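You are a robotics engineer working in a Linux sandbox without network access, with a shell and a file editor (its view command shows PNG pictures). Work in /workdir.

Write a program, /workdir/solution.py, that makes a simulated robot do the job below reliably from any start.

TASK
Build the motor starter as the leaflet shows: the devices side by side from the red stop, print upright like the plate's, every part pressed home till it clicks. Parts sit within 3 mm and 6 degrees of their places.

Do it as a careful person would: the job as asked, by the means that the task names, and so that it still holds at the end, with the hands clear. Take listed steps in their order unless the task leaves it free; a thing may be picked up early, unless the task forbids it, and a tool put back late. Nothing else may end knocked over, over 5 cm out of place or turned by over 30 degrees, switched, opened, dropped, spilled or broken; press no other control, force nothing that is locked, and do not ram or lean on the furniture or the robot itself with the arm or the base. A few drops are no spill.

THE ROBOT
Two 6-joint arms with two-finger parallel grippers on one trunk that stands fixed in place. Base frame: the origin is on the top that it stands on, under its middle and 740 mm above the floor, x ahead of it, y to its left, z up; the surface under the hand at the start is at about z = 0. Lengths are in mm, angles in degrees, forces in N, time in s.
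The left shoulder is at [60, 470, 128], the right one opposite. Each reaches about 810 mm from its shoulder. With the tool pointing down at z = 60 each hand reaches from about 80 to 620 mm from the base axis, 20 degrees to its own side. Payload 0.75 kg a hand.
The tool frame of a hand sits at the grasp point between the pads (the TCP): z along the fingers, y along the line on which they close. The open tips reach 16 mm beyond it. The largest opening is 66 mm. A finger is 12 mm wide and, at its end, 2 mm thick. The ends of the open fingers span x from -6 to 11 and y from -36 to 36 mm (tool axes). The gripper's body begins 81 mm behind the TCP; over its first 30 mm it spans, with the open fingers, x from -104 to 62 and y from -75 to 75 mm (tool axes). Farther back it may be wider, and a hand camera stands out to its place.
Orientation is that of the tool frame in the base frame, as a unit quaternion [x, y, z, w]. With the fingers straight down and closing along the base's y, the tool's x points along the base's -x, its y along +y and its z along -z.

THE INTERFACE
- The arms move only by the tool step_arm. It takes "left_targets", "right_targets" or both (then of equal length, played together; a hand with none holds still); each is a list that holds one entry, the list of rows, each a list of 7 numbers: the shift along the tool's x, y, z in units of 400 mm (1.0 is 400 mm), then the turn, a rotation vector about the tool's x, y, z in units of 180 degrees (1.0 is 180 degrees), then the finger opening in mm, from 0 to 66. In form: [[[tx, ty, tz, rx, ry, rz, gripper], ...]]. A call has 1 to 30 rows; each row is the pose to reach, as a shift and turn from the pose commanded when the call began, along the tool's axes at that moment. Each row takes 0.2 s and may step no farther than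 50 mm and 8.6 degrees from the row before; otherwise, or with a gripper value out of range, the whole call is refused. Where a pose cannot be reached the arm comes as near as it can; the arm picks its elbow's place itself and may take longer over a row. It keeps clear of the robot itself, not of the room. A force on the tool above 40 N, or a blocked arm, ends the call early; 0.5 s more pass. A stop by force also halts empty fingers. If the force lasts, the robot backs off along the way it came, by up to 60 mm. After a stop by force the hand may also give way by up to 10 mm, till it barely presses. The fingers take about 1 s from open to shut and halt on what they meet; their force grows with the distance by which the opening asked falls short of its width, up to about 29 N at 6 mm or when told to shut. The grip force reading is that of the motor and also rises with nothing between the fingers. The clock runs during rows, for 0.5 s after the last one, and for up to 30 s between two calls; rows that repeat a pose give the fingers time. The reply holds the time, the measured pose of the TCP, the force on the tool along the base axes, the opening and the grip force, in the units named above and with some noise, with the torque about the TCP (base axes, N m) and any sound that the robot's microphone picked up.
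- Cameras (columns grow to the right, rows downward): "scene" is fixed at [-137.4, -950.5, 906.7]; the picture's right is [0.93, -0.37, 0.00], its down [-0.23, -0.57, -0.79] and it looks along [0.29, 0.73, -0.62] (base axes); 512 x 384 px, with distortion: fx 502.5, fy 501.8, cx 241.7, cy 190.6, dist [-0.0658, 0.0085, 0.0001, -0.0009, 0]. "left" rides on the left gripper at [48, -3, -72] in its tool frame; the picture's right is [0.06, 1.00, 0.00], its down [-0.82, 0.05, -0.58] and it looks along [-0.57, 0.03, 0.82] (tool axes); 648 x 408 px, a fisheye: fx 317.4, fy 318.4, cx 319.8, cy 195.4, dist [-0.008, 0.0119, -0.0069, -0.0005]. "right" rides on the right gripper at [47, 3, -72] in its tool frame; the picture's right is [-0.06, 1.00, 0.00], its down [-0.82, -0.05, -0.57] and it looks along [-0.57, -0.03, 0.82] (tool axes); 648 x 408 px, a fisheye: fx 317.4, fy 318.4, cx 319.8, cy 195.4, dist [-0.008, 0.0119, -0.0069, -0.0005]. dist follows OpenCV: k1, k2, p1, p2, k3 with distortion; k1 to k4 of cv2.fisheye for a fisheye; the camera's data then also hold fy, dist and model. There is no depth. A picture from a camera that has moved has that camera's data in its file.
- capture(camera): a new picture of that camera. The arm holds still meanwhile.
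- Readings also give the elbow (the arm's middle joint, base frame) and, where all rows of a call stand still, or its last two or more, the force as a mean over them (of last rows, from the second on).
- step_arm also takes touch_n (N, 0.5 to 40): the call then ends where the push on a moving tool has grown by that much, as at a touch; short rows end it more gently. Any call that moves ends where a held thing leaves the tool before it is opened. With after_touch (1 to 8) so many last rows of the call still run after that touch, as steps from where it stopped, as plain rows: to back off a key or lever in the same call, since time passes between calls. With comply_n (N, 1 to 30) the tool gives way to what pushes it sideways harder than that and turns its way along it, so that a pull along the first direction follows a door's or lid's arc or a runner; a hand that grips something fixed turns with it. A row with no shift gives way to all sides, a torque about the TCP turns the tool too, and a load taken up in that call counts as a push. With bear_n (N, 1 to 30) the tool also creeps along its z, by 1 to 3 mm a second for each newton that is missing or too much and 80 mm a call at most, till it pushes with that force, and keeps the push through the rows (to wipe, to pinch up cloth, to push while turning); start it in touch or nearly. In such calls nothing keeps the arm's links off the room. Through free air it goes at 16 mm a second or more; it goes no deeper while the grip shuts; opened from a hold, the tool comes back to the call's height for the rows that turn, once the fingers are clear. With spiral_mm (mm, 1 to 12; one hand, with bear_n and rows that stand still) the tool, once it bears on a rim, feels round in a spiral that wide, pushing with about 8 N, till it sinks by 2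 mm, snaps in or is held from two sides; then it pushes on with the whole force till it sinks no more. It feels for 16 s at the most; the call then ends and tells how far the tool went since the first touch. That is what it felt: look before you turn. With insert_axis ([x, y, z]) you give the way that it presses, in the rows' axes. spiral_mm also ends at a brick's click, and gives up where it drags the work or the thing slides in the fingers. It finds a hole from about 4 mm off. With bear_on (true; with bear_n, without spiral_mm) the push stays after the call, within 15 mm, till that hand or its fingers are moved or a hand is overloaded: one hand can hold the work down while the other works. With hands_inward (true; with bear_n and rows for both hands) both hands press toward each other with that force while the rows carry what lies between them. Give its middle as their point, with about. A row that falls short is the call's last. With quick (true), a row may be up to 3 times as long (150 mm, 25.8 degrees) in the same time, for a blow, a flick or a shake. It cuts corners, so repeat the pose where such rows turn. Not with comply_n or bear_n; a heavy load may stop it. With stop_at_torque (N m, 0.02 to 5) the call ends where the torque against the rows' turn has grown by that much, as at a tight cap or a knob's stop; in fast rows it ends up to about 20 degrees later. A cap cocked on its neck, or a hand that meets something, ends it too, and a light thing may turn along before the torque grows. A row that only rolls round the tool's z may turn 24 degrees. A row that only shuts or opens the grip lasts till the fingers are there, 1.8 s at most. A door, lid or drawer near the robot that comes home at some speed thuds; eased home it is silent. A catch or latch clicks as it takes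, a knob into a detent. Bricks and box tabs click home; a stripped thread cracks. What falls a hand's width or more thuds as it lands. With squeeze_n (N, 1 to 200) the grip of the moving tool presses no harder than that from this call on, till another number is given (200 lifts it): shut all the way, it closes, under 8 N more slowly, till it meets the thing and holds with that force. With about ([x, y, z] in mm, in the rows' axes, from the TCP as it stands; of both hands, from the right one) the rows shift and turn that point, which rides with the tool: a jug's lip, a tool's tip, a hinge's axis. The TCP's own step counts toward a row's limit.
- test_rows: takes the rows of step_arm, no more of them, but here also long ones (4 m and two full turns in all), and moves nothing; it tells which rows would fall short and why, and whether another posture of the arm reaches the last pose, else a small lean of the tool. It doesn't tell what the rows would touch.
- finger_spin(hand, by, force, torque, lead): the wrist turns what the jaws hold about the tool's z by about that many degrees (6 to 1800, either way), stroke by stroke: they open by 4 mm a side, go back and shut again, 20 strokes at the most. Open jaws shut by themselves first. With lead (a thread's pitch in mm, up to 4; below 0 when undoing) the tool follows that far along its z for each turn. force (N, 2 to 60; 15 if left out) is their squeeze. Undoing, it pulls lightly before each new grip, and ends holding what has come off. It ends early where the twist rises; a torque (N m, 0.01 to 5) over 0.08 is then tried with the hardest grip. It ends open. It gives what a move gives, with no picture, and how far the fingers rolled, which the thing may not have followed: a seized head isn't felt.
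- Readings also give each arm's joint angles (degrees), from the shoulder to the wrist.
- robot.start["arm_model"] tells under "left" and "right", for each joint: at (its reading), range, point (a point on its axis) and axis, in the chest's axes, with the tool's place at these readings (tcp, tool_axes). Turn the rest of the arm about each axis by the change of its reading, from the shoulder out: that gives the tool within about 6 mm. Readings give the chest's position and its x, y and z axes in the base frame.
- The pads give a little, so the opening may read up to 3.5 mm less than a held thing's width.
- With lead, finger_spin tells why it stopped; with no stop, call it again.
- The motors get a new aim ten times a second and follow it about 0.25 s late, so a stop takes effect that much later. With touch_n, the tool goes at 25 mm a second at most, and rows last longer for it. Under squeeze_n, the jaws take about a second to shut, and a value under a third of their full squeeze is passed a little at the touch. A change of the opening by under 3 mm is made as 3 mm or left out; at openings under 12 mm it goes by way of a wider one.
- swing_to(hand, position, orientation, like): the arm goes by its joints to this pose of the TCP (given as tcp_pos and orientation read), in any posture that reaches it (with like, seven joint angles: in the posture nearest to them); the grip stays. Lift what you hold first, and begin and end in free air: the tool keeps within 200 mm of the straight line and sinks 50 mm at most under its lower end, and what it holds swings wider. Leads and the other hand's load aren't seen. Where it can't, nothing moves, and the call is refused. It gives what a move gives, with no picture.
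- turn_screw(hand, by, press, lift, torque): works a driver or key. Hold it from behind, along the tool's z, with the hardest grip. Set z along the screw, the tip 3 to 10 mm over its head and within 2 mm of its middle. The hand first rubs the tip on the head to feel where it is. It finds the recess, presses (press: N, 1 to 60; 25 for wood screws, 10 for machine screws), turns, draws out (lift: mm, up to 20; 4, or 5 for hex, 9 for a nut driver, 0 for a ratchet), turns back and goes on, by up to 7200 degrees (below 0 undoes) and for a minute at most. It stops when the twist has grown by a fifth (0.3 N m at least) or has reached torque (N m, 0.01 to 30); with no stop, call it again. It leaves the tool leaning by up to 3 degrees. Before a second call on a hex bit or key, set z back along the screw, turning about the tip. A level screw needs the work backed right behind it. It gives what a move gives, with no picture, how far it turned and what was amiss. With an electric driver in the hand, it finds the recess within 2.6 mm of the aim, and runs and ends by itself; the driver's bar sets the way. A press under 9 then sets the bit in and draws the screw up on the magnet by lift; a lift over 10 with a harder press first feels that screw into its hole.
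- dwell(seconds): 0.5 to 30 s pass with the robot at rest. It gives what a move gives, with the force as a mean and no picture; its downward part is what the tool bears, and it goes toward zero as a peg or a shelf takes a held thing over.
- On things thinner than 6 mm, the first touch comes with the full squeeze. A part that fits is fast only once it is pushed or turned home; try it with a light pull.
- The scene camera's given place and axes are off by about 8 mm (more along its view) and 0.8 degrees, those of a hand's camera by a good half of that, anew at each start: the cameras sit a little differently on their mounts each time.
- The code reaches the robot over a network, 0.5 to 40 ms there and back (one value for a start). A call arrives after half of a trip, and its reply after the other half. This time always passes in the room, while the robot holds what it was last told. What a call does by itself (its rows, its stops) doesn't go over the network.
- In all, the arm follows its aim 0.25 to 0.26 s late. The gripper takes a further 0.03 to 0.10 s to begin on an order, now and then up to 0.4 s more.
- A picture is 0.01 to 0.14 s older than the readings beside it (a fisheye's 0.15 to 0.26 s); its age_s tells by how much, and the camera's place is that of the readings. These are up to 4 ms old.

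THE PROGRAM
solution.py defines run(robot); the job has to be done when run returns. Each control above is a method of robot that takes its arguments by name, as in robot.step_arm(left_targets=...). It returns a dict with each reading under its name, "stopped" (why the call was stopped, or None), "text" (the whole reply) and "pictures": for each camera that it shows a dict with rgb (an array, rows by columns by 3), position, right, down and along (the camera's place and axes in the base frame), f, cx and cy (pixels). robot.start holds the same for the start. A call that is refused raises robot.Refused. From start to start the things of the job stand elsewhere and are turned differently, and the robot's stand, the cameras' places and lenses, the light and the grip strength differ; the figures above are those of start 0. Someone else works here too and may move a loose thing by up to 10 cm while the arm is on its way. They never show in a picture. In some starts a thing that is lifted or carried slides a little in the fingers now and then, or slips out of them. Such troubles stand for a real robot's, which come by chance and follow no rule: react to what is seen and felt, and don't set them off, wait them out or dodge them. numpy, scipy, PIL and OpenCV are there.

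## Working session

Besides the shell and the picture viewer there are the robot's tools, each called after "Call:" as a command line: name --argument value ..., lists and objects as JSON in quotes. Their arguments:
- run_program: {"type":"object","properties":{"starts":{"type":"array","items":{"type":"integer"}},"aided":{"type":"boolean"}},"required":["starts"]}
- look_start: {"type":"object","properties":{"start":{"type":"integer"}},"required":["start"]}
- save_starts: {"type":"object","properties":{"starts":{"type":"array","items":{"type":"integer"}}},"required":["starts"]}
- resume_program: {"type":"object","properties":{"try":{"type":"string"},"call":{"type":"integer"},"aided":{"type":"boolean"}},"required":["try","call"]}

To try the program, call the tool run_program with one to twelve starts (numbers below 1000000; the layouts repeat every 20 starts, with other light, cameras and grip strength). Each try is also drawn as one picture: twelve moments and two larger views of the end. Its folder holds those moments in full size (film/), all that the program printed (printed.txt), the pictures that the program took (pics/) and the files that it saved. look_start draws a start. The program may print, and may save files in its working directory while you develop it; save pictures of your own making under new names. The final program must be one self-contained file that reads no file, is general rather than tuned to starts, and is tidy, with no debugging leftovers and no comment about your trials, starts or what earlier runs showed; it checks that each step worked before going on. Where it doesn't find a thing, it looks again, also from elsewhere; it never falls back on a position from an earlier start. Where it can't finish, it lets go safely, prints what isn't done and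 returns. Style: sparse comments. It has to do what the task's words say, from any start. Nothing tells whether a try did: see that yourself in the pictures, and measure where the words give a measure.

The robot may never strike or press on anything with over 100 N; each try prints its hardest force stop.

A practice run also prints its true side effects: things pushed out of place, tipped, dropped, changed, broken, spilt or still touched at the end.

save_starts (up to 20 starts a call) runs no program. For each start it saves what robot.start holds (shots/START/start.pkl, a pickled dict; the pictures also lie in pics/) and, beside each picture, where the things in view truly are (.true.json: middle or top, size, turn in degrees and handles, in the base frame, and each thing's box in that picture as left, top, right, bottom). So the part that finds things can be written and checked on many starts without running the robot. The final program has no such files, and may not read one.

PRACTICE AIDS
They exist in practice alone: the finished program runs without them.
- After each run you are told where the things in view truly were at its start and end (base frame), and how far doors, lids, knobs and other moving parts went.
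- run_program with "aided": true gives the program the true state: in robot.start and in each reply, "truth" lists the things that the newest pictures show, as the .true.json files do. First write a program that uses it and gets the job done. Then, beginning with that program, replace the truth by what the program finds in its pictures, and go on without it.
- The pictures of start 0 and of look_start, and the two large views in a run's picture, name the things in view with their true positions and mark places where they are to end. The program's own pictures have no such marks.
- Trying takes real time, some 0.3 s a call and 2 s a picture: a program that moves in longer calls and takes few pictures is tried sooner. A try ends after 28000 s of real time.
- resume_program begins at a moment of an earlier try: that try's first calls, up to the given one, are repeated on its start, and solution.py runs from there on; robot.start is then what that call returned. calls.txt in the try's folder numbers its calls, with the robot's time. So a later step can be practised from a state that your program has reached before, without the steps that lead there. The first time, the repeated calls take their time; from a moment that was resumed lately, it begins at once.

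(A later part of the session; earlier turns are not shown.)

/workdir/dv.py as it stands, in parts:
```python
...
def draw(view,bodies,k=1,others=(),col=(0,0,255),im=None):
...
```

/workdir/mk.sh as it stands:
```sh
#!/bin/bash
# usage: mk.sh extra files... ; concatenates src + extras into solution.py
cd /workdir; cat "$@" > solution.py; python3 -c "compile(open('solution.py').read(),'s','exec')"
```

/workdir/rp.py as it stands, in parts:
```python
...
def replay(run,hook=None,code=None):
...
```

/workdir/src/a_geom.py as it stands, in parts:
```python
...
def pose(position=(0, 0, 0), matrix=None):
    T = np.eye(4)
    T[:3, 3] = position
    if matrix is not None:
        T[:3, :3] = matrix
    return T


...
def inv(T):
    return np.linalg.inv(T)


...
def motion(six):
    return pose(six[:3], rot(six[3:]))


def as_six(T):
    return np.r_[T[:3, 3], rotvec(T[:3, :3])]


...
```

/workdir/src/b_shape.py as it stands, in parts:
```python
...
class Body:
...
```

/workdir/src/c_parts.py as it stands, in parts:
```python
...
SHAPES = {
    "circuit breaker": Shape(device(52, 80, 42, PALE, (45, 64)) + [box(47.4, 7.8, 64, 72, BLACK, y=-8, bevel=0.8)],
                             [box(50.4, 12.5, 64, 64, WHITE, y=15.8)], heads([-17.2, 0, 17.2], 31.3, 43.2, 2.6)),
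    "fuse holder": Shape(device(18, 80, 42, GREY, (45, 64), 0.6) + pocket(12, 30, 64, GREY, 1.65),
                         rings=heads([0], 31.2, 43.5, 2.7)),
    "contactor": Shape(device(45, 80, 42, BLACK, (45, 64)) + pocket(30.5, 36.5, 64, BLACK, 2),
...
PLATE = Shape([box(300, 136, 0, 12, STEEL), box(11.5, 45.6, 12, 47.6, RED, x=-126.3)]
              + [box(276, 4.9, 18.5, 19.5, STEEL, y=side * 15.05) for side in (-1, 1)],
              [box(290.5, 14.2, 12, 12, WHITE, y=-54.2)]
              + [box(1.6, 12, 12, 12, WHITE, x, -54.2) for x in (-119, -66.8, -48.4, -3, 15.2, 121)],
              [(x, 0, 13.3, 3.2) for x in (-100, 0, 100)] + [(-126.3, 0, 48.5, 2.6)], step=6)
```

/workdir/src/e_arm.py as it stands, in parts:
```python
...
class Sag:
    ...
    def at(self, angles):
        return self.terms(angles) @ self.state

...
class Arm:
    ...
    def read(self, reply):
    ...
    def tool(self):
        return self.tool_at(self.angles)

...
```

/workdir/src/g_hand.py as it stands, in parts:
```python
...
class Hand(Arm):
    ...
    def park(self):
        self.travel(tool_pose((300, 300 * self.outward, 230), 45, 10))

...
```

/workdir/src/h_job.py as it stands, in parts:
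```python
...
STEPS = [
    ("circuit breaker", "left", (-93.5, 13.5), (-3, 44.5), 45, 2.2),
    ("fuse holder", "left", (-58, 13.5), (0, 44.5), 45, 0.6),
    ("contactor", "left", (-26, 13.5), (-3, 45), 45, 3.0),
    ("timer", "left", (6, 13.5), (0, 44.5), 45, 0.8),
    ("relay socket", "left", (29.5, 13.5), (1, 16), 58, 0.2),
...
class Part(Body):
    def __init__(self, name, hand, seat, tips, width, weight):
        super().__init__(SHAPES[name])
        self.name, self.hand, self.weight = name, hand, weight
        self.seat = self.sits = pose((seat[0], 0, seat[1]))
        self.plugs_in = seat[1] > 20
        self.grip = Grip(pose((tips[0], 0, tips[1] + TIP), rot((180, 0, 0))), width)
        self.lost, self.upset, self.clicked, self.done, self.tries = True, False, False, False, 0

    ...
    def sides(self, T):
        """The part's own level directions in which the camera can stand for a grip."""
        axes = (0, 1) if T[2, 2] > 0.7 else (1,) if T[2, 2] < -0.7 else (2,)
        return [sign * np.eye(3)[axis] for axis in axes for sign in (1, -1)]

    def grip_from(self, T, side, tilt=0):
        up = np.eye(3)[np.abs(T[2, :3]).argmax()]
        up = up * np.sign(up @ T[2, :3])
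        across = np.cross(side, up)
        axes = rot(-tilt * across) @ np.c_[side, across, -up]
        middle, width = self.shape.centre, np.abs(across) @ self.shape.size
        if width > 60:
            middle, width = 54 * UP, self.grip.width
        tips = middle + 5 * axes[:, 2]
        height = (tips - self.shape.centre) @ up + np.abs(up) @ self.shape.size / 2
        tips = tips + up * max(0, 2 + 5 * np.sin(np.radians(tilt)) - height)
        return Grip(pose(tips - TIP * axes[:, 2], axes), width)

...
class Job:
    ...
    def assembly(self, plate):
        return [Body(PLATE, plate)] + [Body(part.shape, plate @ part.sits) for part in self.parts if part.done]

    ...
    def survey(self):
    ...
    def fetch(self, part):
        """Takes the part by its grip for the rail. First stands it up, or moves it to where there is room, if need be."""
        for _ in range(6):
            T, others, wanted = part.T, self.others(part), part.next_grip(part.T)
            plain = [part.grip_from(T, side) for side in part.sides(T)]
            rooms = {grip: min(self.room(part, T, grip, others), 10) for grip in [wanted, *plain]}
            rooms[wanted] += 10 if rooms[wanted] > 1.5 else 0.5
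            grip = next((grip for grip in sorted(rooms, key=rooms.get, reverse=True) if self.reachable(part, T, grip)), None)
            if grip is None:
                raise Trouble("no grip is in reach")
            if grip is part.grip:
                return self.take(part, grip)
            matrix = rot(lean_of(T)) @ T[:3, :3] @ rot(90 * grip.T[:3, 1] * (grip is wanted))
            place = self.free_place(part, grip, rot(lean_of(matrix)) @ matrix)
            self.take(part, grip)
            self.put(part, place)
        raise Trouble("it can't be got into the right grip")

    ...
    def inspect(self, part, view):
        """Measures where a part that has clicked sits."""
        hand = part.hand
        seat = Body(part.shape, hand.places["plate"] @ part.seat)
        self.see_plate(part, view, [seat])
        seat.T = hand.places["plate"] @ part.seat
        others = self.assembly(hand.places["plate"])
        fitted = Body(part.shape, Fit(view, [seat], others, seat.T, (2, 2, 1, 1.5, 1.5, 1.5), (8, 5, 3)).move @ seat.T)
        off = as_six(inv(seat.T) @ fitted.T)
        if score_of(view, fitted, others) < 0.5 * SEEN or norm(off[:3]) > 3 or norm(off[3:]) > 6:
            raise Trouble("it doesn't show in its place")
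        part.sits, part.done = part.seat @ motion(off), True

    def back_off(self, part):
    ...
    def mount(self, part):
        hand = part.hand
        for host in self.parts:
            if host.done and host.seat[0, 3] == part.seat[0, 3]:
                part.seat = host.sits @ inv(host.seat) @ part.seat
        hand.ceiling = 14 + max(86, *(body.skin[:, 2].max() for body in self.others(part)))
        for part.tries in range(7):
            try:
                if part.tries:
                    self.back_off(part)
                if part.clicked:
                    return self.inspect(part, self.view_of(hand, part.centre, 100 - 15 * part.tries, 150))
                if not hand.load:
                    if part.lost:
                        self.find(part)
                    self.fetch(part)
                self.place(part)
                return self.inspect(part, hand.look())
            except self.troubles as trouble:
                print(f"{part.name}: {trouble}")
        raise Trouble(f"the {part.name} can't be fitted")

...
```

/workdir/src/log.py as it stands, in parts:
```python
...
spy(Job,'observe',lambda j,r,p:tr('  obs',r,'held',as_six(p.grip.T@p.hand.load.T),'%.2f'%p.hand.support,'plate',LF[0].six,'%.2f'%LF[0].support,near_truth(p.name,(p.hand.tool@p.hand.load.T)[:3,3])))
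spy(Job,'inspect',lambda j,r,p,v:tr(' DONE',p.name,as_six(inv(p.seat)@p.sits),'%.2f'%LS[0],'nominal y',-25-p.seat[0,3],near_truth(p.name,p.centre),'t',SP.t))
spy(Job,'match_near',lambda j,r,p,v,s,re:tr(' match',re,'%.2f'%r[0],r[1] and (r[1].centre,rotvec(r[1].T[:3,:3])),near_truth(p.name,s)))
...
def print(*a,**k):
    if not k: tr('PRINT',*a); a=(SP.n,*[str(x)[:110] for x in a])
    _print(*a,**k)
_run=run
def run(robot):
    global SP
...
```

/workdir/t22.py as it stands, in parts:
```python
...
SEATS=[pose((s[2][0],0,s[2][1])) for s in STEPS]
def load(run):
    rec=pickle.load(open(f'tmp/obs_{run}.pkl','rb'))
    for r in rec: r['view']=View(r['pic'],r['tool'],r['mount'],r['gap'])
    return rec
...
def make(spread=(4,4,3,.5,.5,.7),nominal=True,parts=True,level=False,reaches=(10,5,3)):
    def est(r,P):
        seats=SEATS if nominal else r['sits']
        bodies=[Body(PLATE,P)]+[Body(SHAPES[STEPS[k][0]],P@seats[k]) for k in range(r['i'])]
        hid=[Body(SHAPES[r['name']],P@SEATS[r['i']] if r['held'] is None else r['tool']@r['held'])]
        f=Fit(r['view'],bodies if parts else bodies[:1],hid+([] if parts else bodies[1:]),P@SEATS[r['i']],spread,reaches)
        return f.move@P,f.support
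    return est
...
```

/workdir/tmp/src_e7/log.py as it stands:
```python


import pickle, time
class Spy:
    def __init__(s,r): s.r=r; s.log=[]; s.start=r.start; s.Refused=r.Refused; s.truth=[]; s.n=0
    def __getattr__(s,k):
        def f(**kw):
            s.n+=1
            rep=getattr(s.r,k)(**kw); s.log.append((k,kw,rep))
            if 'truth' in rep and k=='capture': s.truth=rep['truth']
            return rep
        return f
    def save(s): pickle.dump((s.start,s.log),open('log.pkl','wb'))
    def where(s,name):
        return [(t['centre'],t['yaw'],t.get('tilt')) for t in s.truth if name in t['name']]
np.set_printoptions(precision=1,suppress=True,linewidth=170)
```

```bash
cd /workdir; cat > t24.py <<'E'
import sys; from rp import *
np.set_printoptions(precision=2,suppress=True,linewidth=200)
run,a,b=sys.argv[1],int(sys.argv[2]),int(sys.argv[3])
def hook(G,r):
    A=G['Arm']; sd=A.send
    def send(self,aims):
        sd(self,aims)
        if r.n>b: raise RuntimeError
        if r.n>=a:
            who=sys._getframe(1).f_code.co_name
            if who=='follow': who=sys._getframe(2).f_code.co_name
            f=G['apply'](self.tool,self.load.T[:3,3]) if self.load else self.tool[:3,3]
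            print(r.n,who.ljust(5),f,'ang-aim-sag',self.angles-self.aim-self.sag.at(self.angles),'ang',self.angles,'F',self.force,self.gap)
    A.send=send
replay(run,hook)
E
python3 t24.py 012_start4 62 76; python3 t24.py 012_start4 117 149
```

```text
62 move  [266.97  26.18  27.54] ang-aim-sag [-0.13  0.06 -0.12 -0.08  0.31  0.02] ang [ 65.    29.46  74.56  -1.88  76.71 151.6 ] F [-1.3  1.1 -1.3] 43.9
64 move  [267.35  26.9   23.63] ang-aim-sag [-0.03  0.11 -0.1  -0.15 -0.38 -0.02] ang [ 65.04  29.42  75.35  -2.11  75.82 151.59] F [ 0.6 -3.2 -1.6] 43.9
66 ease  [266.77  28.75  23.92] ang-aim-sag [-0.03 -0.01 -0.04 -0.07 -0.09  0.03] ang [ 65.01  29.42  75.31  -2.09  76.3  151.62] F [-0.2  0.3 -1.3] 43.9
67 ease  [266.78  28.84  24.11] ang-aim-sag [-0.   -0.03  0.01 -0.13 -0.13 -0.  ] ang [ 65.    29.39  75.32  -2.09  76.31 151.62] F [-0.4  0.5 -1.8] 43.9
68 ease  [266.68  28.83  24.2 ] ang-aim-sag [ 0.01 -0.01  0.   -0.14 -0.12  0.  ] ang [ 65.01  29.38  75.32  -2.09  76.32 151.62] F [ 1.2 -2.3 -0.5] 43.9
69 ease  [266.69  28.83  24.32] ang-aim-sag [ 0.01 -0.03  0.02 -0.14 -0.14 -0.04] ang [ 65.02  29.35  75.34  -2.11  76.31 151.58] F [ 0.8 -2.1 -0.8] 43.9
70 ease  [264.82  28.86  20.36] ang-aim-sag [-0.01 -0.34 -0.    0.28  0.18  0.02] ang [ 65.01  29.82  75.34  -1.71  76.3  151.6 ] F [-1.   2.6 -1.5] 43.9
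71 bear  [265.49  28.38  19.33] ang-aim-sag [ 0.01 -1.19 -0.36 -0.1  -0.25  0.01] ang [ 65.01  29.89  75.42  -1.81  76.01 151.61] F [-0.75  1.89  4.55] 43.9
73 bear  [265.75  29.89  19.35] ang-aim-sag [ 0.02 -1.91 -0.88 -0.07  0.06  0.01] ang [ 65.03  29.9   75.41  -1.88  76.   151.61] F [-1.37  3.05 11.32] 43.9
74 bear  [265.81  29.9   14.47] ang-aim-sag [-0.04 -2.16 -1.09  0.07 -0.39 -0.13] ang [ 64.99  30.34  75.64  -1.81  75.52 151.49] F [ 1.33 -2.96 15.03] 43.9
75 bear  [265.78  29.95  14.55] ang-aim-sag [ 0.    0.03 -0.06 -0.    0.08 -0.  ] ang [ 64.99  30.37  75.58  -1.81  75.6  151.49] F [-1.41  3.03 -4.24] 43.9
end RuntimeError()
117 move  [265.08 -38.59  28.66] ang-aim-sag [ 0.01 -0.31 -0.05 -0.07  0.09  0.09] ang [ 68.21  43.25  50.15  -2.2   86.82 154.99] F [-1.7  3.8 -1.7] 44.1
119 move  [265.49 -35.57  21.97] ang-aim-sag [ 0.04  0.48 -0.5   0.01  0.11 -0.06] ang [ 68.    42.6   52.62  -2.1   85.01 154.71] F [  4.4 -10.5   0.5] 44.1
121 ease  [265.17 -34.91  22.27] ang-aim-sag [ 0.05 -0.06  0.05  0.07 -0.31  0.1 ] ang [ 68.05  42.54  52.67  -2.18  85.13 154.89] F [-1.3 -0.3 -3.5] 44.1
122 ease  [265.67 -35.34  21.85] ang-aim-sag [ 0.02 -0.05  0.17  0.06 -0.57  0.01] ang [ 68.07  42.49  52.84  -2.3   84.84 154.9 ] F [ 2.5 -8.3 -0.7] 44.1
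123 ease  [265.29 -34.61  22.42] ang-aim-sag [ 0.15 -0.   -0.1  -0.19 -0.11  0.08] ang [ 68.22  42.49  52.74  -2.6   85.13 154.98] F [-0.3 -2.1 -4.2] 44.1
124 ease  [265.18 -34.58  22.81] ang-aim-sag [ 0.01 -0.02 -0.04  0.13 -0.16 -0.07] ang [ 68.23  42.47  52.7   -2.59  85.2  154.98] F [-0.4 -1.7 -3.9] 44.1
125 ease  [265.6  -34.65  22.69] ang-aim-sag [ 0.06 -0.59 -0.03 -0.06 -0.03  0.22] ang [ 68.29  42.5   52.67  -2.8   85.17 155.29] F [-1.2  2.5 -0.9] 44.1
126 bear  [265.11 -35.01  21.8 ] ang-aim-sag [ 0.04 -1.35 -0.28  0.02 -0.23  0.03] ang [ 68.34  42.49  52.85  -2.77  84.94 155.32] F [ 1.38 -3.72  3.5 ] 44.1
128 bear  [264.44 -33.29  22.71] ang-aim-sag [ 0.07  0.   -0.17 -0.06  0.33 -0.02] ang [ 68.41  42.49  52.68  -2.82  85.27 155.3 ] F [-0.61  1.47 -3.26] 44.1
129 move  [263.45 -33.3   23.63] ang-aim-sag [ 0.16 -0.1   0.29 -0.05  0.01  0.19] ang [ 67.88  40.43  56.25  -1.51  82.22 154.7 ] F [ 1.3 -5.4 -1.4] 44.1
131 ease  [263.91 -33.62  23.73] ang-aim-sag [ 0.01 -0.03  0.03  0.25  0.05 -0.17] ang [ 67.89  40.4   56.27  -1.61  82.15 154.48] F [ 1.8 -7.2 -0.7] 44.1
132 ease  [264.13 -33.5   23.91] ang-aim-sag [ 0.02 -0.02  0.01  0.16  0.08  0.05] ang [ 67.91  40.37  56.28  -1.71  82.16 154.7 ] F [ 0.6 -3.7 -1.7] 44.1
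133 ease  [264.71 -33.59  24.01] ang-aim-sag [-0.02  0.01 -0.04  0.13  0.05 -0.  ] ang [ 67.89  40.38  56.24  -1.79  82.13 154.69] F [  4.6 -11.2   0.5] 44.1
134 ease  [266.5  -33.64  23.77] ang-aim-sag [ 0.03 -0.63  0.01 -0.33  0.09 -0.  ] ang [ 67.92  40.4   56.26  -2.21  81.95 154.69] F [-2.9  8.  -3.8] 44.1
135 bear  [265.97 -33.93  22.17] ang-aim-sag [ 0.05 -1.26 -0.3   0.01 -0.29  0.02] ang [ 67.98  40.48  56.42  -2.19  81.72 154.71] F [-1.49  2.79  0.74] 44.1
137 bear  [265.94 -34.28  22.38] ang-aim-sag [ 0.05  0.03 -0.07 -0.07  0.01 -0.03] ang [ 68.02  40.51  56.35  -2.26  81.73 154.68] F [ 2.92 -7.43 -0.33] 44.1
138 move  [267.42 -34.15  26.91] ang-aim-sag [ 0.02 -0.16 -0.19 -0.5   0.17  0.06] ang [ 67.71  40.7   55.13  -1.91  82.92 154.59] F [ 2.9 -7.3  0.4] 44.1
140 ease  [266.94 -33.59  25.84] ang-aim-sag [ 0.02 -0.24  0.07 -0.22  0.16 -0.  ] ang [ 67.72  40.78  55.19  -1.89  82.98 154.4 ] F [-1.4  3.9 -2.6] 44.1
141 ease  [266.46 -33.49  25.26] ang-aim-sag [-0.01 -0.05  0.2  -0.09  0.   -0.  ] ang [ 67.72  40.73  55.39  -1.79  82.84 154.4 ] F [-0.3  0.5 -1.8] 44.1
142 ease  [266.06 -33.48  24.75] ang-aim-sag [-0.   -0.03  0.15 -0.01  0.09 -0.  ] ang [ 67.72  40.71  55.54  -1.71  82.72 154.4 ] F [-1.8  3.1 -3.4] 44.1
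143 ease  [266.05 -33.46  25.06] ang-aim-sag [ 0.    0.02 -0.09  0.    0.34 -0.  ] ang [ 67.72  40.72  55.45  -1.71  82.82 154.4 ] F [-2.   2.2 -3. ] 44.1
144 ease  [266.7  -34.07  21.55] ang-aim-sag [-0.01 -0.42 -0.02 -0.07  0.26  0.  ] ang [ 67.71  41.11  55.43  -1.77  82.51 154.4 ] F [-2.2  5.9 -0.5] 44.1
145 bear  [266.8  -34.29  20.45] ang-aim-sag [-0.   -1.32 -0.31 -0.   -0.28  0.  ] ang [ 67.71  41.14  55.59  -1.77  82.27 154.4 ] F [-0.85  1.19  3.6 ] 44.1
147 bear  [265.9  -33.94  19.83] ang-aim-sag [ 0.04 -2.11 -0.78  0.09 -0.13  0.01] ang [ 67.74  41.12  55.74  -1.69  82.22 154.41] F [-1.69  2.3  11.3 ] 44.1
148 bear  [265.31 -33.84  14.64] ang-aim-sag [ 0.01 -2.44 -1.11  0.1  -0.53  0.  ] ang [ 67.75  41.51  56.02  -1.59  81.8  154.41] F [ 2.69 -6.87 15.98] 44.1
149 bear  [265.31 -33.84  14.64] ang-aim-sag [ 0.  0. -0. -0. -0. -0.] ang [ 67.75  41.51  56.02  -1.59  81.8  154.41] F [-1.25  2.66 -3.36] 44.1
end RuntimeError()
```

```bash
cd /workdir; cat > t25.py <<'E'
from t22 import *
rec=load('012_start4'); ims=[]
for r in rec:
    if r['n'] in (72,127):
        P=r['after']; v=r['view']
        im=draw(v,[],2); ims.append(im[60:760,200:1100])
cv2.imwrite('tmp/v.png',np.hstack(ims))
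E
python3 t25.py
```

```text
(no output)
```

View /workdir/tmp/v.png

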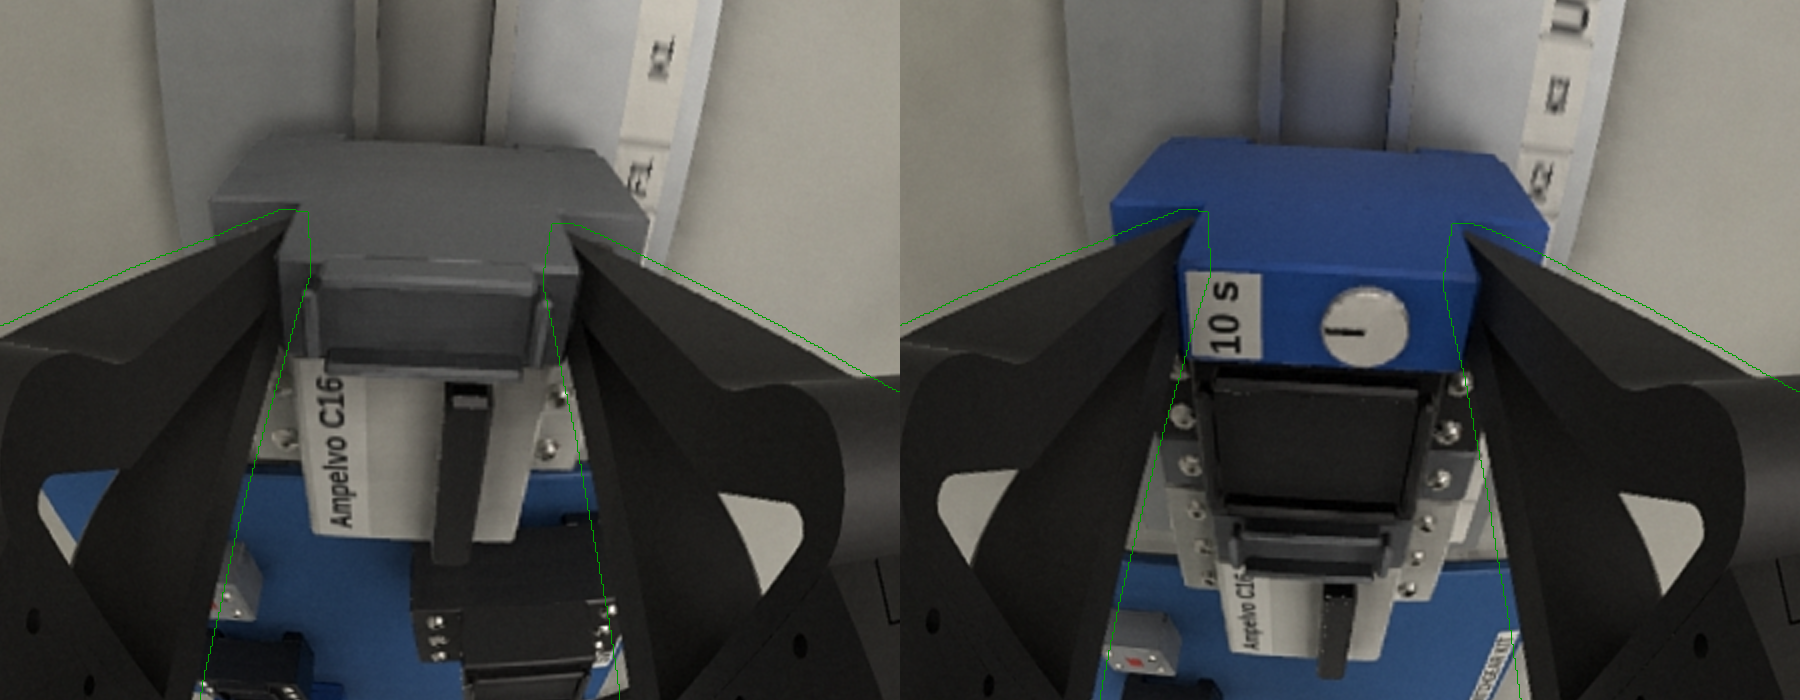

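```bash
cd /workdir; python3 - <<'E'
p='src/h_job.py'; s=open(p).read()
s=s.replace("self.seat = self.sits = pose(","self.seat = pose(").replace("plate @ part.sits","plate @ part.seat")
s=s.replace("        part.sits, part.done = part.seat @ motion(off), True\n","        part.off, part.done = off, True\n")
s=s.replace('''        for host in self.parts:
            if host.done and host.seat[0, 3] == part.seat[0, 3]:
                part.seat = host.sits @ inv(host.seat) @ part.seat
''','')
s=s.replace("plain = [part.grip_from(T, side) for side in part.sides(T)]","plain = [part.grip_from(T, side, tilt) for tilt in (0, 25, -25) for side in part.sides(T)]")
s=s.replace("2 + 5 * np.sin(np.radians(tilt)) - height","2 + 5 * abs(np.sin(np.radians(tilt))) - height")
s=s.replace('(-58, 13.5), (0, 44.5)','(-58, 13.5), (3.5, 44.5)').replace('(6, 13.5), (0, 44.5)','(6, 13.5), (3.5, 44.5)')
open(p,'w').write(s)
p='src/log.py'; s=open(p).read()
s=s.replace("as_six(inv(p.seat)@p.sits)","p.off")
s=s.replace("_run=run\n","""ONLY=None
_build=Job.build
def build(self):
    if ONLY is None: return _build(self)
    self.survey()
    for a,b in zip([ONLY[0],*ONLY],ONLY):
        if self.parts[a].hand is not self.parts[b].hand: self.parts[a].hand.park()
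        self.mount(self.parts[b])
Job.build=build
_run=run
""")
open(p,'w').write(s)
E
echo "ONLY=[0,1,2,3,4]" > tmp/opt.py; ./mk.sh src/[a-h]_*.py src/log.py tmp/opt.py; awk '$1>=438 && $1<=480' runs/012_start3/trace.txt | cut -c1-200 | head -30
```

```text
438  DONE grey terminal [ 2.4 -0.  -1.1  0.3  1.2  0.1] 0.50 nominal y -100.0 ([270.0, -85.0, 36.0], -90.0, 0) t 811.3
439    test right hand would fall short: row 6 (row 6: the arm would meet the robot's body; short by 22.0 mm and 0.0 degrees; no clear posture reaches the last po
440    test right hand would fall short: row 6 (row 6: the arm would meet the robot's body; short by 35.0 mm and 0.0 degrees; no clear posture reaches the last po
441    test right hand would fall short: row 5, 6 (row 5: joint 6 at its end (1 is at the shoulder); short by 16.0 mm and 70.0 degrees; no clear posture reaches t
444 TAKE blue terminal [  0.    0.   34.2 127.3 127.3   0. ]
446  seen blue terminal 0.72 [ 213.1 -397.7   32.1] [  0.    0.  -93.3] ([205.0, -401.0, 31.0], -95.0, 0)
448  seen blue terminal 0.62 [ 213.1 -398.2   33.6] [  0.   -0.  -93.3] ([205.0, -401.0, 31.0], -95.0, 0)
452 PUT blue terminal [ 338.3 -396.5    8.    -0.    -0.   -93.7]
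462 TAKE blue terminal std
464  seen blue terminal 0.62 [ 342.9 -396.9   33.2] [ -0.   -0.  -93.5] ([334.0, -399.0, 31.0], -95.0, 0)
466  seen blue terminal 0.69 [ 342.6 -396.4   33.2] [  0.    0.  -93.2] ([334.0, -399.0, 31.0], -95.0, 0)
472   obs [ 7.2  1.5 85.6  0.8 -0.1 -0.6] held [-1.2  1.  -1.5  0.8 -0.4 -0.9] 0.58 plate [ 0.2  0.1 -0.8 -0.2 -0.1 -0.1] 0.43 ([271.0, -114.0, 123.0], -90.0, 1)
474   obs [ 4.9  0.5 14.7  0.1 -0.5  0.5] held [-1.   1.1 -2.   0.9 -0.8 -0.4] 0.57 plate [-0.5 -0.2  0.4  0.2  0.3  0.1] 0.44 ([271.0, -112.0, 53.0], -90.0, 0)
476   obs [ 2.2  0.4 10.5  0.1 -0.2  0.1] held [-0.9  1.  -2.   0.8 -0.8 -0.4] 0.58 plate [-0.2 -0.4 -0.   0.   0.1 -0.1] 0.44 ([270.0, -110.0, 48.0], -90.0, 0)
```

Call:
run_program --starts '[3,4,6]' --aided true

```text
start 3: the program ran to its end; ended at 328 s after 175 calls; force stops 0; side effects: none; picture: runs/013_start3/film.png
truly, at the start (base frame, mm): circuit breaker middle [243.0, 337.0, 44.0], turned -83.0 degrees; fuse holder middle [248.0, 262.0, 43.0], turned -90.0 degrees; rail contactor middle [253.0, 191.0, 42.0], turned -84.0 degrees; blue timer middle [372.0, 357.0, 42.0], turned -88.0 degrees; relay socket middle [376.0, 295.0, 27.0], turned -81.0 degrees; grey terminal middle [213.0, -244.0, 31.0], turned -90.0 degrees; grey terminal middle [210.0, -296.0, 31.0], turned -97.0 degrees; grey terminal middle [208.0, -347.0, 31.0], turned -91.0 degrees; blue terminal middle [205.0, -401.0, 31.0], turned -95.0 degrees; earth terminal middle [298.0, -248.0, 31.0], turned -88.0 degrees; end stop middle [295.0, -303.0, 27.0], turned -90.0 degrees; fuse carrier middle [292.0, -363.0, 19.0], turned -89.0 degrees; auxiliary block middle [382.0, 213.0, 20.0], turned -82.0 degrees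; orange relay middle [379.0, -282.0, 25.0], turned -89.0 degrees; yellow marker middle [375.0, -367.0, 19.0], turned -89.0 degrees; mounting plate middle [270.0, -25.0, 24.0], turned -90.0 degrees
truly, at the end (base frame, mm): circuit breaker middle [270.0, 69.0, 49.0], turned -90.0 degrees; fuse holder middle [270.0, 33.0, 48.0], turned -90.0 degrees; rail contactor middle [270.0, 1.0, 47.0], turned -90.0 degrees; blue timer middle [270.0, -33.0, 47.0], turned -90.0 degrees; relay socket middle [270.0, -56.0, 32.0], turned -90.0 degrees; grey terminal middle [213.0, -244.0, 31.0], turned -90.0 degrees; grey terminal middle [210.0, -296.0, 31.0], turned -97.0 degrees; grey terminal middle [208.0, -347.0, 31.0], turned -91.0 degrees; blue terminal middle [205.0, -401.0, 31.0], turned -95.0 degrees; earth terminal middle [298.0, -248.0, 31.0], turned -88.0 degrees; end stop middle [295.0, -303.0, 27.0], turned -90.0 degrees; fuse carrier middle [292.0, -363.0, 19.0], turned -89.0 degrees; auxiliary block middle [382.0, 213.0, 20.0], turned -82.0 degrees; orange relay middle [379.0, -282.0, 25.0], turned -89.0 degrees; yellow marker middle [375.0, -367.0, 19.0], turned -89.0 degrees; terminal kit board middle [289.0, -328.0, 4.0], turned -93.0 degrees
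175 Not done: grey terminal, grey terminal, grey terminal, blue terminal, earth terminal, end stop, fuse carrier, 
calls 175 t 328.3 cpu 27

start 4: the program ran to its end; ended at 306 s after 159 calls; force stops 0; side effects: none; picture: runs/013_start4/film.png
truly, at the start (base frame, mm): circuit breaker middle [218.0, 341.0, 44.0], turned -83.0 degrees; fuse holder middle [223.0, 266.0, 43.0], turned -90.0 degrees; rail contactor middle [228.0, 195.0, 42.0], turned -84.0 degrees; blue timer middle [347.0, 361.0, 42.0], turned -88.0 degrees; relay socket middle [351.0, 300.0, 27.0], turned -81.0 degrees; grey terminal middle [224.0, -253.0, 31.0], turned -83.0 degrees; grey terminal middle [228.0, -305.0, 31.0], turned -90.0 degrees; grey terminal middle [232.0, -357.0, 31.0], turned -84.0 degrees; blue terminal middle [236.0, -410.0, 31.0], turned -88.0 degrees; earth terminal middle [309.0, -247.0, 31.0], turned -81.0 degrees; end stop middle [313.0, -302.0, 27.0], turned -83.0 degrees; fuse carrier middle [318.0, -361.0, 19.0], turned -82.0 degrees; auxiliary block middle [357.0, 218.0, 20.0], turned -82.0 degrees; orange relay middle [394.0, -271.0, 25.0], turned -82.0 degrees; yellow marker middle [400.0, -355.0, 19.0], turned -82.0 degrees; mounting plate middle [270.0, -25.0, 24.0], turned -90.0 degrees
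truly, at the end (base frame, mm): circuit breaker middle [270.0, 68.0, 49.0], turned -90.0 degrees; fuse holder middle [270.0, 33.0, 48.0], turned -90.0 degrees; rail contactor middle [270.0, 1.0, 47.0], turned -90.0 degrees; blue timer middle [270.0, -33.0, 47.0], turned -90.0 degrees; relay socket middle [270.0, -56.0, 32.0], turned -90.0 degrees; grey terminal middle [224.0, -253.0, 31.0], turned -83.0 degrees; grey terminal middle [228.0, -305.0, 31.0], turned -90.0 degrees; grey terminal middle [232.0, -357.0, 31.0], turned -84.0 degrees; blue terminal middle [236.0, -410.0, 31.0], turned -88.0 degrees; earth terminal middle [309.0, -247.0, 31.0], turned -81.0 degrees; end stop middle [313.0, -302.0, 27.0], turned -83.0 degrees; fuse carrier middle [318.0, -361.0, 19.0], turned -82.0 degrees; auxiliary block middle [357.0, 218.0, 20.0], turned -82.0 degrees; orange relay middle [394.0, -271.0, 25.0], turned -82.0 degrees; yellow marker middle [400.0, -355.0, 19.0], turned -82.0 degrees; terminal kit board middle [310.0, -327.0, 4.0], turned -86.0 degrees
159 Not done: grey terminal, grey terminal, grey terminal, blue terminal, earth terminal, end stop, fuse carrier, 
calls 159 t 306.1 cpu 27

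start 6: the program ran to its end; ended at 312 s after 163 calls; force stops 0; side effects: none; picture: runs/013_start6/film.png
truly, at the start (base frame, mm): circuit breaker middle [250.0, 349.0, 44.0], turned -90.0 degrees; fuse holder middle [246.0, 274.0, 43.0], turned -97.0 degrees; rail contactor middle [243.0, 204.0, 42.0], turned -91.0 degrees; blue timer middle [381.0, 355.0, 42.0], turned -95.0 degrees; relay socket middle [378.0, 293.0, 27.0], turned -88.0 degrees; grey terminal middle [230.0, -253.0, 31.0], turned -83.0 degrees; grey terminal middle [233.0, -305.0, 31.0], turned -90.0 degrees; grey terminal middle [237.0, -357.0, 31.0], turned -84.0 degrees; blue terminal middle [240.0, -410.0, 31.0], turned -88.0 degrees; earth terminal middle [314.0, -247.0, 31.0], turned -81.0 degrees; end stop middle [318.0, -302.0, 27.0], turned -83.0 degrees; fuse carrier middle [322.0, -362.0, 19.0], turned -82.0 degrees; auxiliary block middle [373.0, 211.0, 20.0], turned -89.0 degrees; orange relay middle [399.0, -271.0, 25.0], turned -82.0 degrees; yellow marker middle [405.0, -356.0, 19.0], turned -82.0 degrees; mounting plate middle [270.0, -25.0, 24.0], turned -90.0 degrees
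truly, at the end (base frame, mm): circuit breaker middle [270.0, 69.0, 49.0], turned -90.0 degrees; fuse holder middle [270.0, 33.0, 48.0], turned -90.0 degrees; rail contactor middle [270.0, 1.0, 47.0], turned -90.0 degrees; blue timer middle [270.0, -32.0, 47.0], turned -90.0 degrees; relay socket middle [270.0, -56.0, 32.0], turned -91.0 degrees; grey terminal middle [230.0, -253.0, 31.0], turned -83.0 degrees; grey terminal middle [233.0, -305.0, 31.0], turned -90.0 degrees; grey terminal middle [237.0, -357.0, 31.0], turned -84.0 degrees; blue terminal middle [240.0, -410.0, 31.0], turned -88.0 degrees; earth terminal middle [314.0, -247.0, 31.0], turned -81.0 degrees; end stop middle [318.0, -302.0, 27.0], turned -83.0 degrees; fuse carrier middle [322.0, -362.0, 19.0], turned -82.0 degrees; auxiliary block middle [373.0, 211.0, 20.0], turned -89.0 degrees; orange relay middle [399.0, -271.0, 25.0], turned -82.0 degrees; yellow marker middle [405.0, -356.0, 19.0], turned -82.0 degrees; terminal kit board middle [315.0, -327.0, 4.0], turned -86.0 degrees
163 Not done: grey terminal, grey terminal, grey terminal, blue terminal, earth terminal, end stop, fuse carrier, 
calls 163 t 312.0 cpu 27
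```

```bash
cd /workdir; for s in 3 4 6; do echo == $s; sed -n '/TAKE fuse holder/,$p' runs/013_start$s/trace.txt | grep -v "seen\|bear -0\| 8[0-9]\.[0-9] .*held\| 9[0-9]\.[0-9] .*held" | sed -e 's/plate \[.*\] 0\./0./' | cut -c1-140; done | head -150
```

```text
== 3
53 TAKE fuse holder std
65   obs [ 3.2 -1.6 13.9 -0.1 -1.2  0.1] held [-0.8  0.2 -0.4  0.4 -0.4  0.1] 0.54 0.60 ([268.0, 29.0, 62.0], -90.0, 0)
67   obs [ 2.1  0.3 11.6  0.  -0.7 -0. ] held [-0.8  0.1 -0.4  0.3 -0.4 -0. ] 0.56 0.59 ([270.0, 30.0, 60.0], -90.0, 1)
71    bear 6.0 [277.6  38.2  19.4] [-2.1  4.4  5.3]
72   obs [-0.9 -0.2  4.9 -0.4  1.2  0.1] held [-1.7  0.2 -0.3  0.3  0.7  0. ] 0.55 0.57 ([270.0, 31.0, 53.0], -90.0, 3)
73    bear 12.0 [277.7  38.3  17. ] [-2.4  4.3 12.8]
74    >> snap None
74    bear 18.0 [277.8  37.2  14. ] [ 0.9 -2.  19.9]
78  DONE fuse holder [ 0.  -0.1  0.8 -0.7  2.8  0.2] 0.43 nominal y 33.0 ([270.0, 31.0, 48.0], -90.0, 4) t 164.7
79 TAKE contactor std
91   obs [ 1.3 -1.5 13.1  0.   0.4 -0.1] held [ 0.7 -0.  -0.4  0.   0.2  0.1] 0.46 0.52 ([269.0, -3.0, 60.0], -90.0, 2)
93   obs [ 2.4  0.6 12.3  0.2 -0.2  0.1] held [ 0.6  0.1 -0.4  0.2  0.2  0. ] 0.45 0.51 ([271.0, -5.0, 59.0], -90.0, 1)
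99    bear 6.0 [278.    4.6  16.4] [-0.1 -0.2  2.2]
100   obs [ 0.6 -0.3  2.5  0.   0.8 -0.2] held [ 0.6  0.  -0.2  0.1  0.2  0. ] 0.48 0.48 ([270.0, -3.0, 49.0], -90.0, 2)
101    bear 12.0 [277.9   4.5  15.7] [-2.   3.6  9.5]
102    bear 18.0 [277.9   4.5  15.4] [ 1.6 -2.8 18.5]
103    bear 24.0 [278.    4.6  15.2] [-1.5  3.8 21.6]
104    bear 29.0 [278.    5.8  14.1] [ 0.4 -1.2 29.5]
105    bear 34.0 [278.1   5.8  13.9] [ 0.8 -2.6 34. ]
108   obs [ 3.7  0.1  6.8 -0.  -1.8  0.2] held [ 2.6  0.2  0.1  0.4 -2.2  0.2] 0.43 0.51 ([270.0, -4.0, 54.0], -90.0, 1)
112    bear 6.0 [277.5   5.6  19.8] [-1.   2.2 -0.1]
113   obs [ 0.9 -0.8  5.2 -0.4 -0.6  0. ] held [ 2.6  0.1  0.   0.1 -2.3  0.3] 0.44 0.53 ([269.0, 0.0, 52.0], -90.0, 0)
114    bear 12.0 [277.9   7.3  15.7] [ 0.4 -1.1  5.8]
115    bear 18.0 [278.    7.3  15.5] [ 0.5 -1.  14.7]
116    >> snap None
116    bear 24.0 [278.2   7.4  14.4] [ 0.3 -0.4 21. ]
120  DONE contactor [ 0.1 -0.2  0.4 -0.3 -0.3 -0. ] 0.50 nominal y 1.0 ([270.0, 1.0, 47.0], -90.0, 0) t 232.2
121 TAKE timer std
131   obs [13.5  2.3 90.   2.5 -5.8  0.1] held [-0.9 -0.1 -1.8 -0.1  0.1 -0.2] 0.66 0.58 ([271.0, -43.0, 137.0], -90.0, 6)
133   obs [ 4.5 -1.2 15.8  0.1 -0.2 -0.3] held [-0.9 -0.2 -1.7 -0.2  0.1 -0.3] 0.65 0.49 ([269.0, -37.0, 64.0], -90.0, 0)
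135   obs [ 5.3  0.3 11.   0.3 -0.4  0.2] held [-0.8 -0.2 -1.7 -0.2  0.1 -0.3] 0.64 0.49 ([270.0, -36.0, 57.0], -90.0, 0)
138    bear 6.0 [279.7 -26.3  19.9] [-0.5  0.2  6.2]
139   obs [ 0.4  0.7  5.6  0.3  2.6 -0. ] held [-2.4 -0.2 -1.6 -0.2  1.8 -0.3] 0.63 0.48 ([271.0, -33.0, 52.0], -90.0, 3)
140    bear 12.0 [279.1 -26.4  18.1] [ 0.4 -0.6 12.8]
141    >> snap None
141    bear 18.0 [279.1 -26.6  14.8] [-1.1  1.7 16.3]
145  DONE timer [1.  0.5 2.4 0.5 0.  0. ] 0.25 nominal y -31.0 ([270.0, -33.0, 47.0], -90.0, 3) t 273.3
146 TAKE relay socket std
158   obs [ 4.6  0.3 18.6  0.  -0.6  0.3] held [ 0.5 -0.2 -1.4 -0.8 -0.2  0.6] 0.49 0.47 ([270.0, -61.0, 50.0], -90.0, 0)
160   obs [ 1.  -0.8  8.3  0.1  0.2 -0.1] held [ 0.5 -0.2 -1.3 -0.7 -0.1  0.5] 0.44 0.48 ([269.0, -57.0, 41.0], -90.0, 1)
166    bear 6.0 [279.2 -50.2  17.7] [-4.4 11.   0.3]
167   obs [ 0.4 -0.1  2.7  0.5  0.9 -0.4] held [ 0.5 -0.1 -1.5 -0.4 -0.2  0.3] 0.46 0.50 ([270.0, -57.0, 35.0], -91.0, 1)
168    >> snap None
168    bear 12.0 [279.2 -49.6  14.5] [ 1.5 -3.5 12.1]
172  DONE relay socket [ 0.2 -0.1  0.8  0.2  0.5 -0.4] 0.30 nominal y -54.5 ([270.0, -56.0, 32.0], -90.0, 1) t 319.4
175 PRINT Not done: grey terminal, grey terminal, grey terminal, blue terminal, earth terminal, end stop, fuse carrier, auxiliary block, rel
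== 4
52 TAKE fuse holder std
64   obs [ 5.3  0.3 14.3  0.1 -1.5  0.2] held [-0.7  0.4 -0.9  0.4 -0.4  0.2] 0.56 0.58 ([270.0, 27.0, 63.0], -90.0, 0)
66   obs [ 2.7 -0.6 11.2  0.1 -0.4  0. ] held [-0.7  0.3 -1.   0.4 -0.4  0.1] 0.54 0.58 ([269.0, 29.0, 60.0], -90.0, 1)
70    bear 6.0 [265.9  28.8  17.9] [-0.6  1.   4.8]
71   obs [-0.5 -0.1  3.4 -0.1  2.4  0. ] held [-2.3  0.2 -0.7  0.2  1.5  0.1] 0.52 0.55 ([270.0, 31.0, 52.0], -90.0, 4)
72    bear 12.0 [265.7  27.9  17.2] [-0.1 -1.2 13.3]
73    >> snap None
73    bear 18.0 [265.5  27.7  14.1] [ 0.3 -0.3 17.8]
77  DONE fuse holder [-0.1 -0.2  0.6 -0.2  3.9  0.1] 0.46 nominal y 33.0 ([270.0, 30.0, 48.0], -90.0, 5) t 164.8
78 TAKE contactor std
90   obs [ 4.9 -0.1 13.5 -0.2  0.6 -0. ] held [-0.2 -0.4 -1.9 -0.7 -0.   0.2] 0.46 0.51 ([270.0, -5.0, 61.0], -90.0, 1)
92   obs [ 0.5 -0.7  6.4 -0.1 -0.3 -0.1] held [-0.2 -0.4 -2.  -0.8 -0.1  0.2] 0.47 0.53 ([269.0, -2.0, 54.0], -90.0, 1)
97    bear 6.0 [264.2  -4.5  19.6] [ 0.7 -0.4  0.8]
98   obs [ 2.2 -1.   5.7 -0.  -0.4  0.1] held [-0.1 -0.3 -1.6 -0.5  0.   0.2] 0.48 0.53 ([269.0, -2.0, 53.0], -90.0, 1)
99    bear 12.0 [265.   -2.2  15.5] [ 1.  -0.9  6.6]
100    bear 18.0 [264.9  -2.2  15.1] [ 0.4 -0.4 15.8]
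101    >> snap None
101    bear 24.0 [265.3  -1.2  14.5] [-0.   1.6 21.7]
105  DONE contactor [ 0.3 -0.1  0.7 -0.4 -0.5  0.3] 0.49 nominal y 1.0 ([270.0, 1.0, 47.0], -90.0, 0) t 210.5
106 TAKE timer std
117   obs [ 5.3  0.1 17.3  0.  -0.8  0. ] held [ 0.   0.6 -2.1  0.6  0.  -0.1] 0.59 0.47 ([270.0, -36.0, 64.0], -90.0, 0)
119   obs [ 0.4 -0.4  9.6 -0.3  0.3 -0.2] held [-0.   0.6 -2.2  0.5  0.  -0.1] 0.62 0.49 ([270.0, -34.0, 58.0], -90.0, 1)
121    bear 6.0 [265.5 -35.2  20. ] [-3.3  6.8  4.2]
122   obs [ 0.1  0.4  5.5 -0.2  2.5 -0.1] held [-1.8  0.5 -2.   0.5  2.  -0.2] 0.60 0.49 ([270.0, -33.0, 52.0], -90.0, 3)
123    bear 12.0 [265.1 -35.4  17.7] [-2.   4.4  9.9]
124    >> snap None
124    bear 18.0 [265.2 -35.3  14.8] [-1.2  2.9 16.7]
128  DONE timer [ 0.   0.3  1.  -0.   3.1 -0. ] 0.52 nominal y -31.0 ([270.0, -33.0, 47.0], -90.0, 3) t 248.3
129 TAKE relay socket std
142   obs [ 4.8  0.4 17.9  0.2 -0.5 -0. ] held [-0.3  0.1 -0.9 -0.2  0.3  0.3] 0.48 0.47 ([270.0, -61.0, 51.0], -90.0, 0)
144   obs [ 1.9 -0.1  5.8 -0.   0.1 -0. ] held [-0.4  0.  -0.8 -0.4  0.5  0.4] 0.47 0.44 ([270.0, -58.0, 37.0], -90.0, 0)
150    bear 6.0 [264.8 -58.7  16.9] [-1.   3.8  2.3]
151   obs [ 0.1 -0.1  1.9  0.3  0.4 -0.1] held [-0.4  0.  -1.  -0.2  0.4  0.3] 0.48 0.44 ([270.0, -56.0, 34.0], -90.0, 1)
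152    >> snap None
152    bear 12.0 [264.6 -58.6  14.2] [ 0.5 -1.2  9.9]
156  DONE relay socket [ 0.5 -0.2  0.6 -0.2 -0.1 -0.1] 0.27 nominal y -54.5 ([270.0, -56.0, 32.0], -90.0, 0) t 297.1
159 PRINT Not done: grey terminal, grey terminal, grey terminal, blue terminal, earth terminal, end stop, fuse carrier, auxiliary block, rel
== 6
50 TAKE fuse holder std
62   obs [ 2.7 -1.4 14.4 -0.  -1.  -0.1] held [-1.2 -0.2 -1.8 -0.  -0.3 -0.1] 0.51 0.56 ([268.0, 29.0, 63.0], -90.0, 0)
64   obs [ 1.4 -1.3 10.9 -0.2 -0.4  0.3] held [-1.2 -0.2 -1.8 -0.  -0.3 -0.1] 0.53 0.57 ([269.0, 31.0, 59.0], -90.0, 1)
69    bear 6.0 [267.6  33.   19.5] [-1.9  4.9  6.4]
70   obs [-0.4  0.5  4.4  0.1  2.2 -0.1] held [-2.8 -0.1 -1.6  0.   1.6 -0.2] 0.52 0.56 ([270.0, 31.0, 53.0], -90.0, 4)
71    bear 12.0 [267.7  32.9  17.6] [ 0.4 -1.5 12.9]
72    >> snap None
72    bear 18.0 [267.7  32.6  14.7] [-1.4  2.6 16.9]
76  DONE fuse holder [-0.3  0.4  0.4  0.   2.9  0.2] 0.45 nominal y 33.0 ([270.0, 31.0, 48.0], -90.0, 4) t 161.8
77 TAKE contactor std
89   obs [ 4.9 -0.5 15.6 -0.  -0.  -0.1] held [ 0.2 -0.2 -1.5 -0.2  0.2  0. ] 0.45 0.49 ([270.0, -6.0, 63.0], -90.0, 1)
91   obs [ 0.6  1.   7.1  0.2 -0.3 -0.3] held [ 0.2 -0.2 -1.5 -0.1  0.2  0. ] 0.45 0.52 ([271.0, -2.0, 54.0], -90.0, 1)
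97    bear 6.0 [267.4   1.3  17. ] [ 0.6 -0.8  0.7]
98   obs [-0.4 -0.2  2.  -0.3  1.   0.2] held [-0.7 -0.2 -1.4 -0.2  1.2  0. ] 0.48 0.51 ([270.0, 0.0, 49.0], -90.0, 2)
99    bear 12.0 [267.3   1.6  16.4] [-1.3  2.6  7.3]
100    bear 18.0 [267.2   1.6  15.9] [-0.5  0.9 14.9]
101    >> snap None
101    bear 24.0 [267.4   2.9  15.2] [ 1.  -1.7 23.7]
105  DONE contactor [-0.  -0.3  0.4 -0.4 -0.1  0.2] 0.48 nominal y 1.0 ([270.0, 1.0, 47.0], -90.0, 0) t 209.3
106 TAKE timer std
116   obs [16.   2.  92.   2.7 -6.3 -0.2] held [-0.4  0.1 -1.4  0.3  0.3 -0.1] 0.65 0.55 ([270.0, -47.0, 138.0], -91.0, 7)
118   obs [ 4.9  0.3 15.2 -0.1 -0.4  0. ] held [-0.4  0.1 -1.3  0.2  0.3 -0.1] 0.62 0.47 ([270.0, -36.0, 62.0], -90.0, 0)
120   obs [ 3.3 -0.8  7.6 -0.2 -0.1  0. ] held [-0.3  0.1 -1.3  0.2  0.3 -0.1] 0.63 0.48 ([269.0, -34.0, 54.0], -90.0, 1)
125    bear 6.0 [267.4 -31.2  21.1] [-1.4  3.3  3.3]
126   obs [ 0.2 -0.   6.1 -0.1  2.2 -0.1] held [-2.   0.1 -1.1  0.2  2.1 -0.2] 0.63 0.48 ([270.0, -33.0, 52.0], -90.0, 3)
127    bear 12.0 [267.2 -31.2  18.8] [-0.6  1.7 10.4]
128    >> snap None
128    bear 18.0 [267.2 -31.2  15.6] [-0.9  2.1 15.9]
132  DONE timer [ 0.2 -0.1  0.9 -0.1  2.6  0.1] 0.53 nominal y -31.0 ([270.0, -33.0, 47.0], -90.0, 3) t 255.4
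133 TAKE relay socket std
145   obs [ 3.1  3.  19.6  0.  -0.3  0.4] held [-0.2 -0.2 -0.5 -0.6  0.1  0.3] 0.48 0.45 ([273.0, -59.0, 52.0], -90.0, 1)
147   obs [ 1.2 -1.4  6.3 -0.2  0.3 -0.3] held [-0.2 -0.2 -0.5 -0.6  0.1  0.3] 0.47 0.46 ([268.0, -57.0, 39.0], -91.0, 1)
153    bear 6.0 [267.3 -54.2  19.6] [-0.9  1.6  2.8]
154   obs [ 0.4 -0.1  4.1  0.3 -0.1 -0.4] held [-0.3 -0.1 -0.6 -0.4  0.1  0.2] 0.47 0.45 ([270.0, -56.0, 36.0], -91.0, 1)
155    bear 12.0 [267.3 -54.2  16.9] [-0.1 -0.3 10.8]
156    >> snap None
156    bear 18.0 [267.4 -54.2  15.1] [ 2.1 -5.  18.2]
160  DONE relay socket [ 0.5 -0.1  0.7  0.3 -0.2 -0.5] 0.27 nominal y -54.5 ([270.0, -56.0, 32.0], -91.0, 1) t 303.1
163 PRINT Not done: grey terminal, grey terminal, grey terminal, blue terminal, earth terminal, end stop, fuse carrier, auxiliary block, rel
```

```bash
cd /workdir; cat > t25.py <<'E'
from t22 import *
rec=load('012_start4'); ims=[]
for r in rec:
    if r['n'] in (51,63):
        v=r['view']; P,_=make(parts=False)(r,r['after'])
        n=r['i']+(r['held'] is None)
        B=[Body(PLATE,P)]+[Body(SHAPES[STEPS[k][0]],P@SEATS[k]) for k in range(n)]
        im=draw(v,B,3,others=[] if r['held'] is None else [Body(SHAPES[r['name']],v.tool@r['held'])]); ims.append(im[0:1150,480:1440])
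cv2.imwrite('tmp/v.png',np.hstack(ims))
E
python3 t25.py
```

```text
(no output)
```

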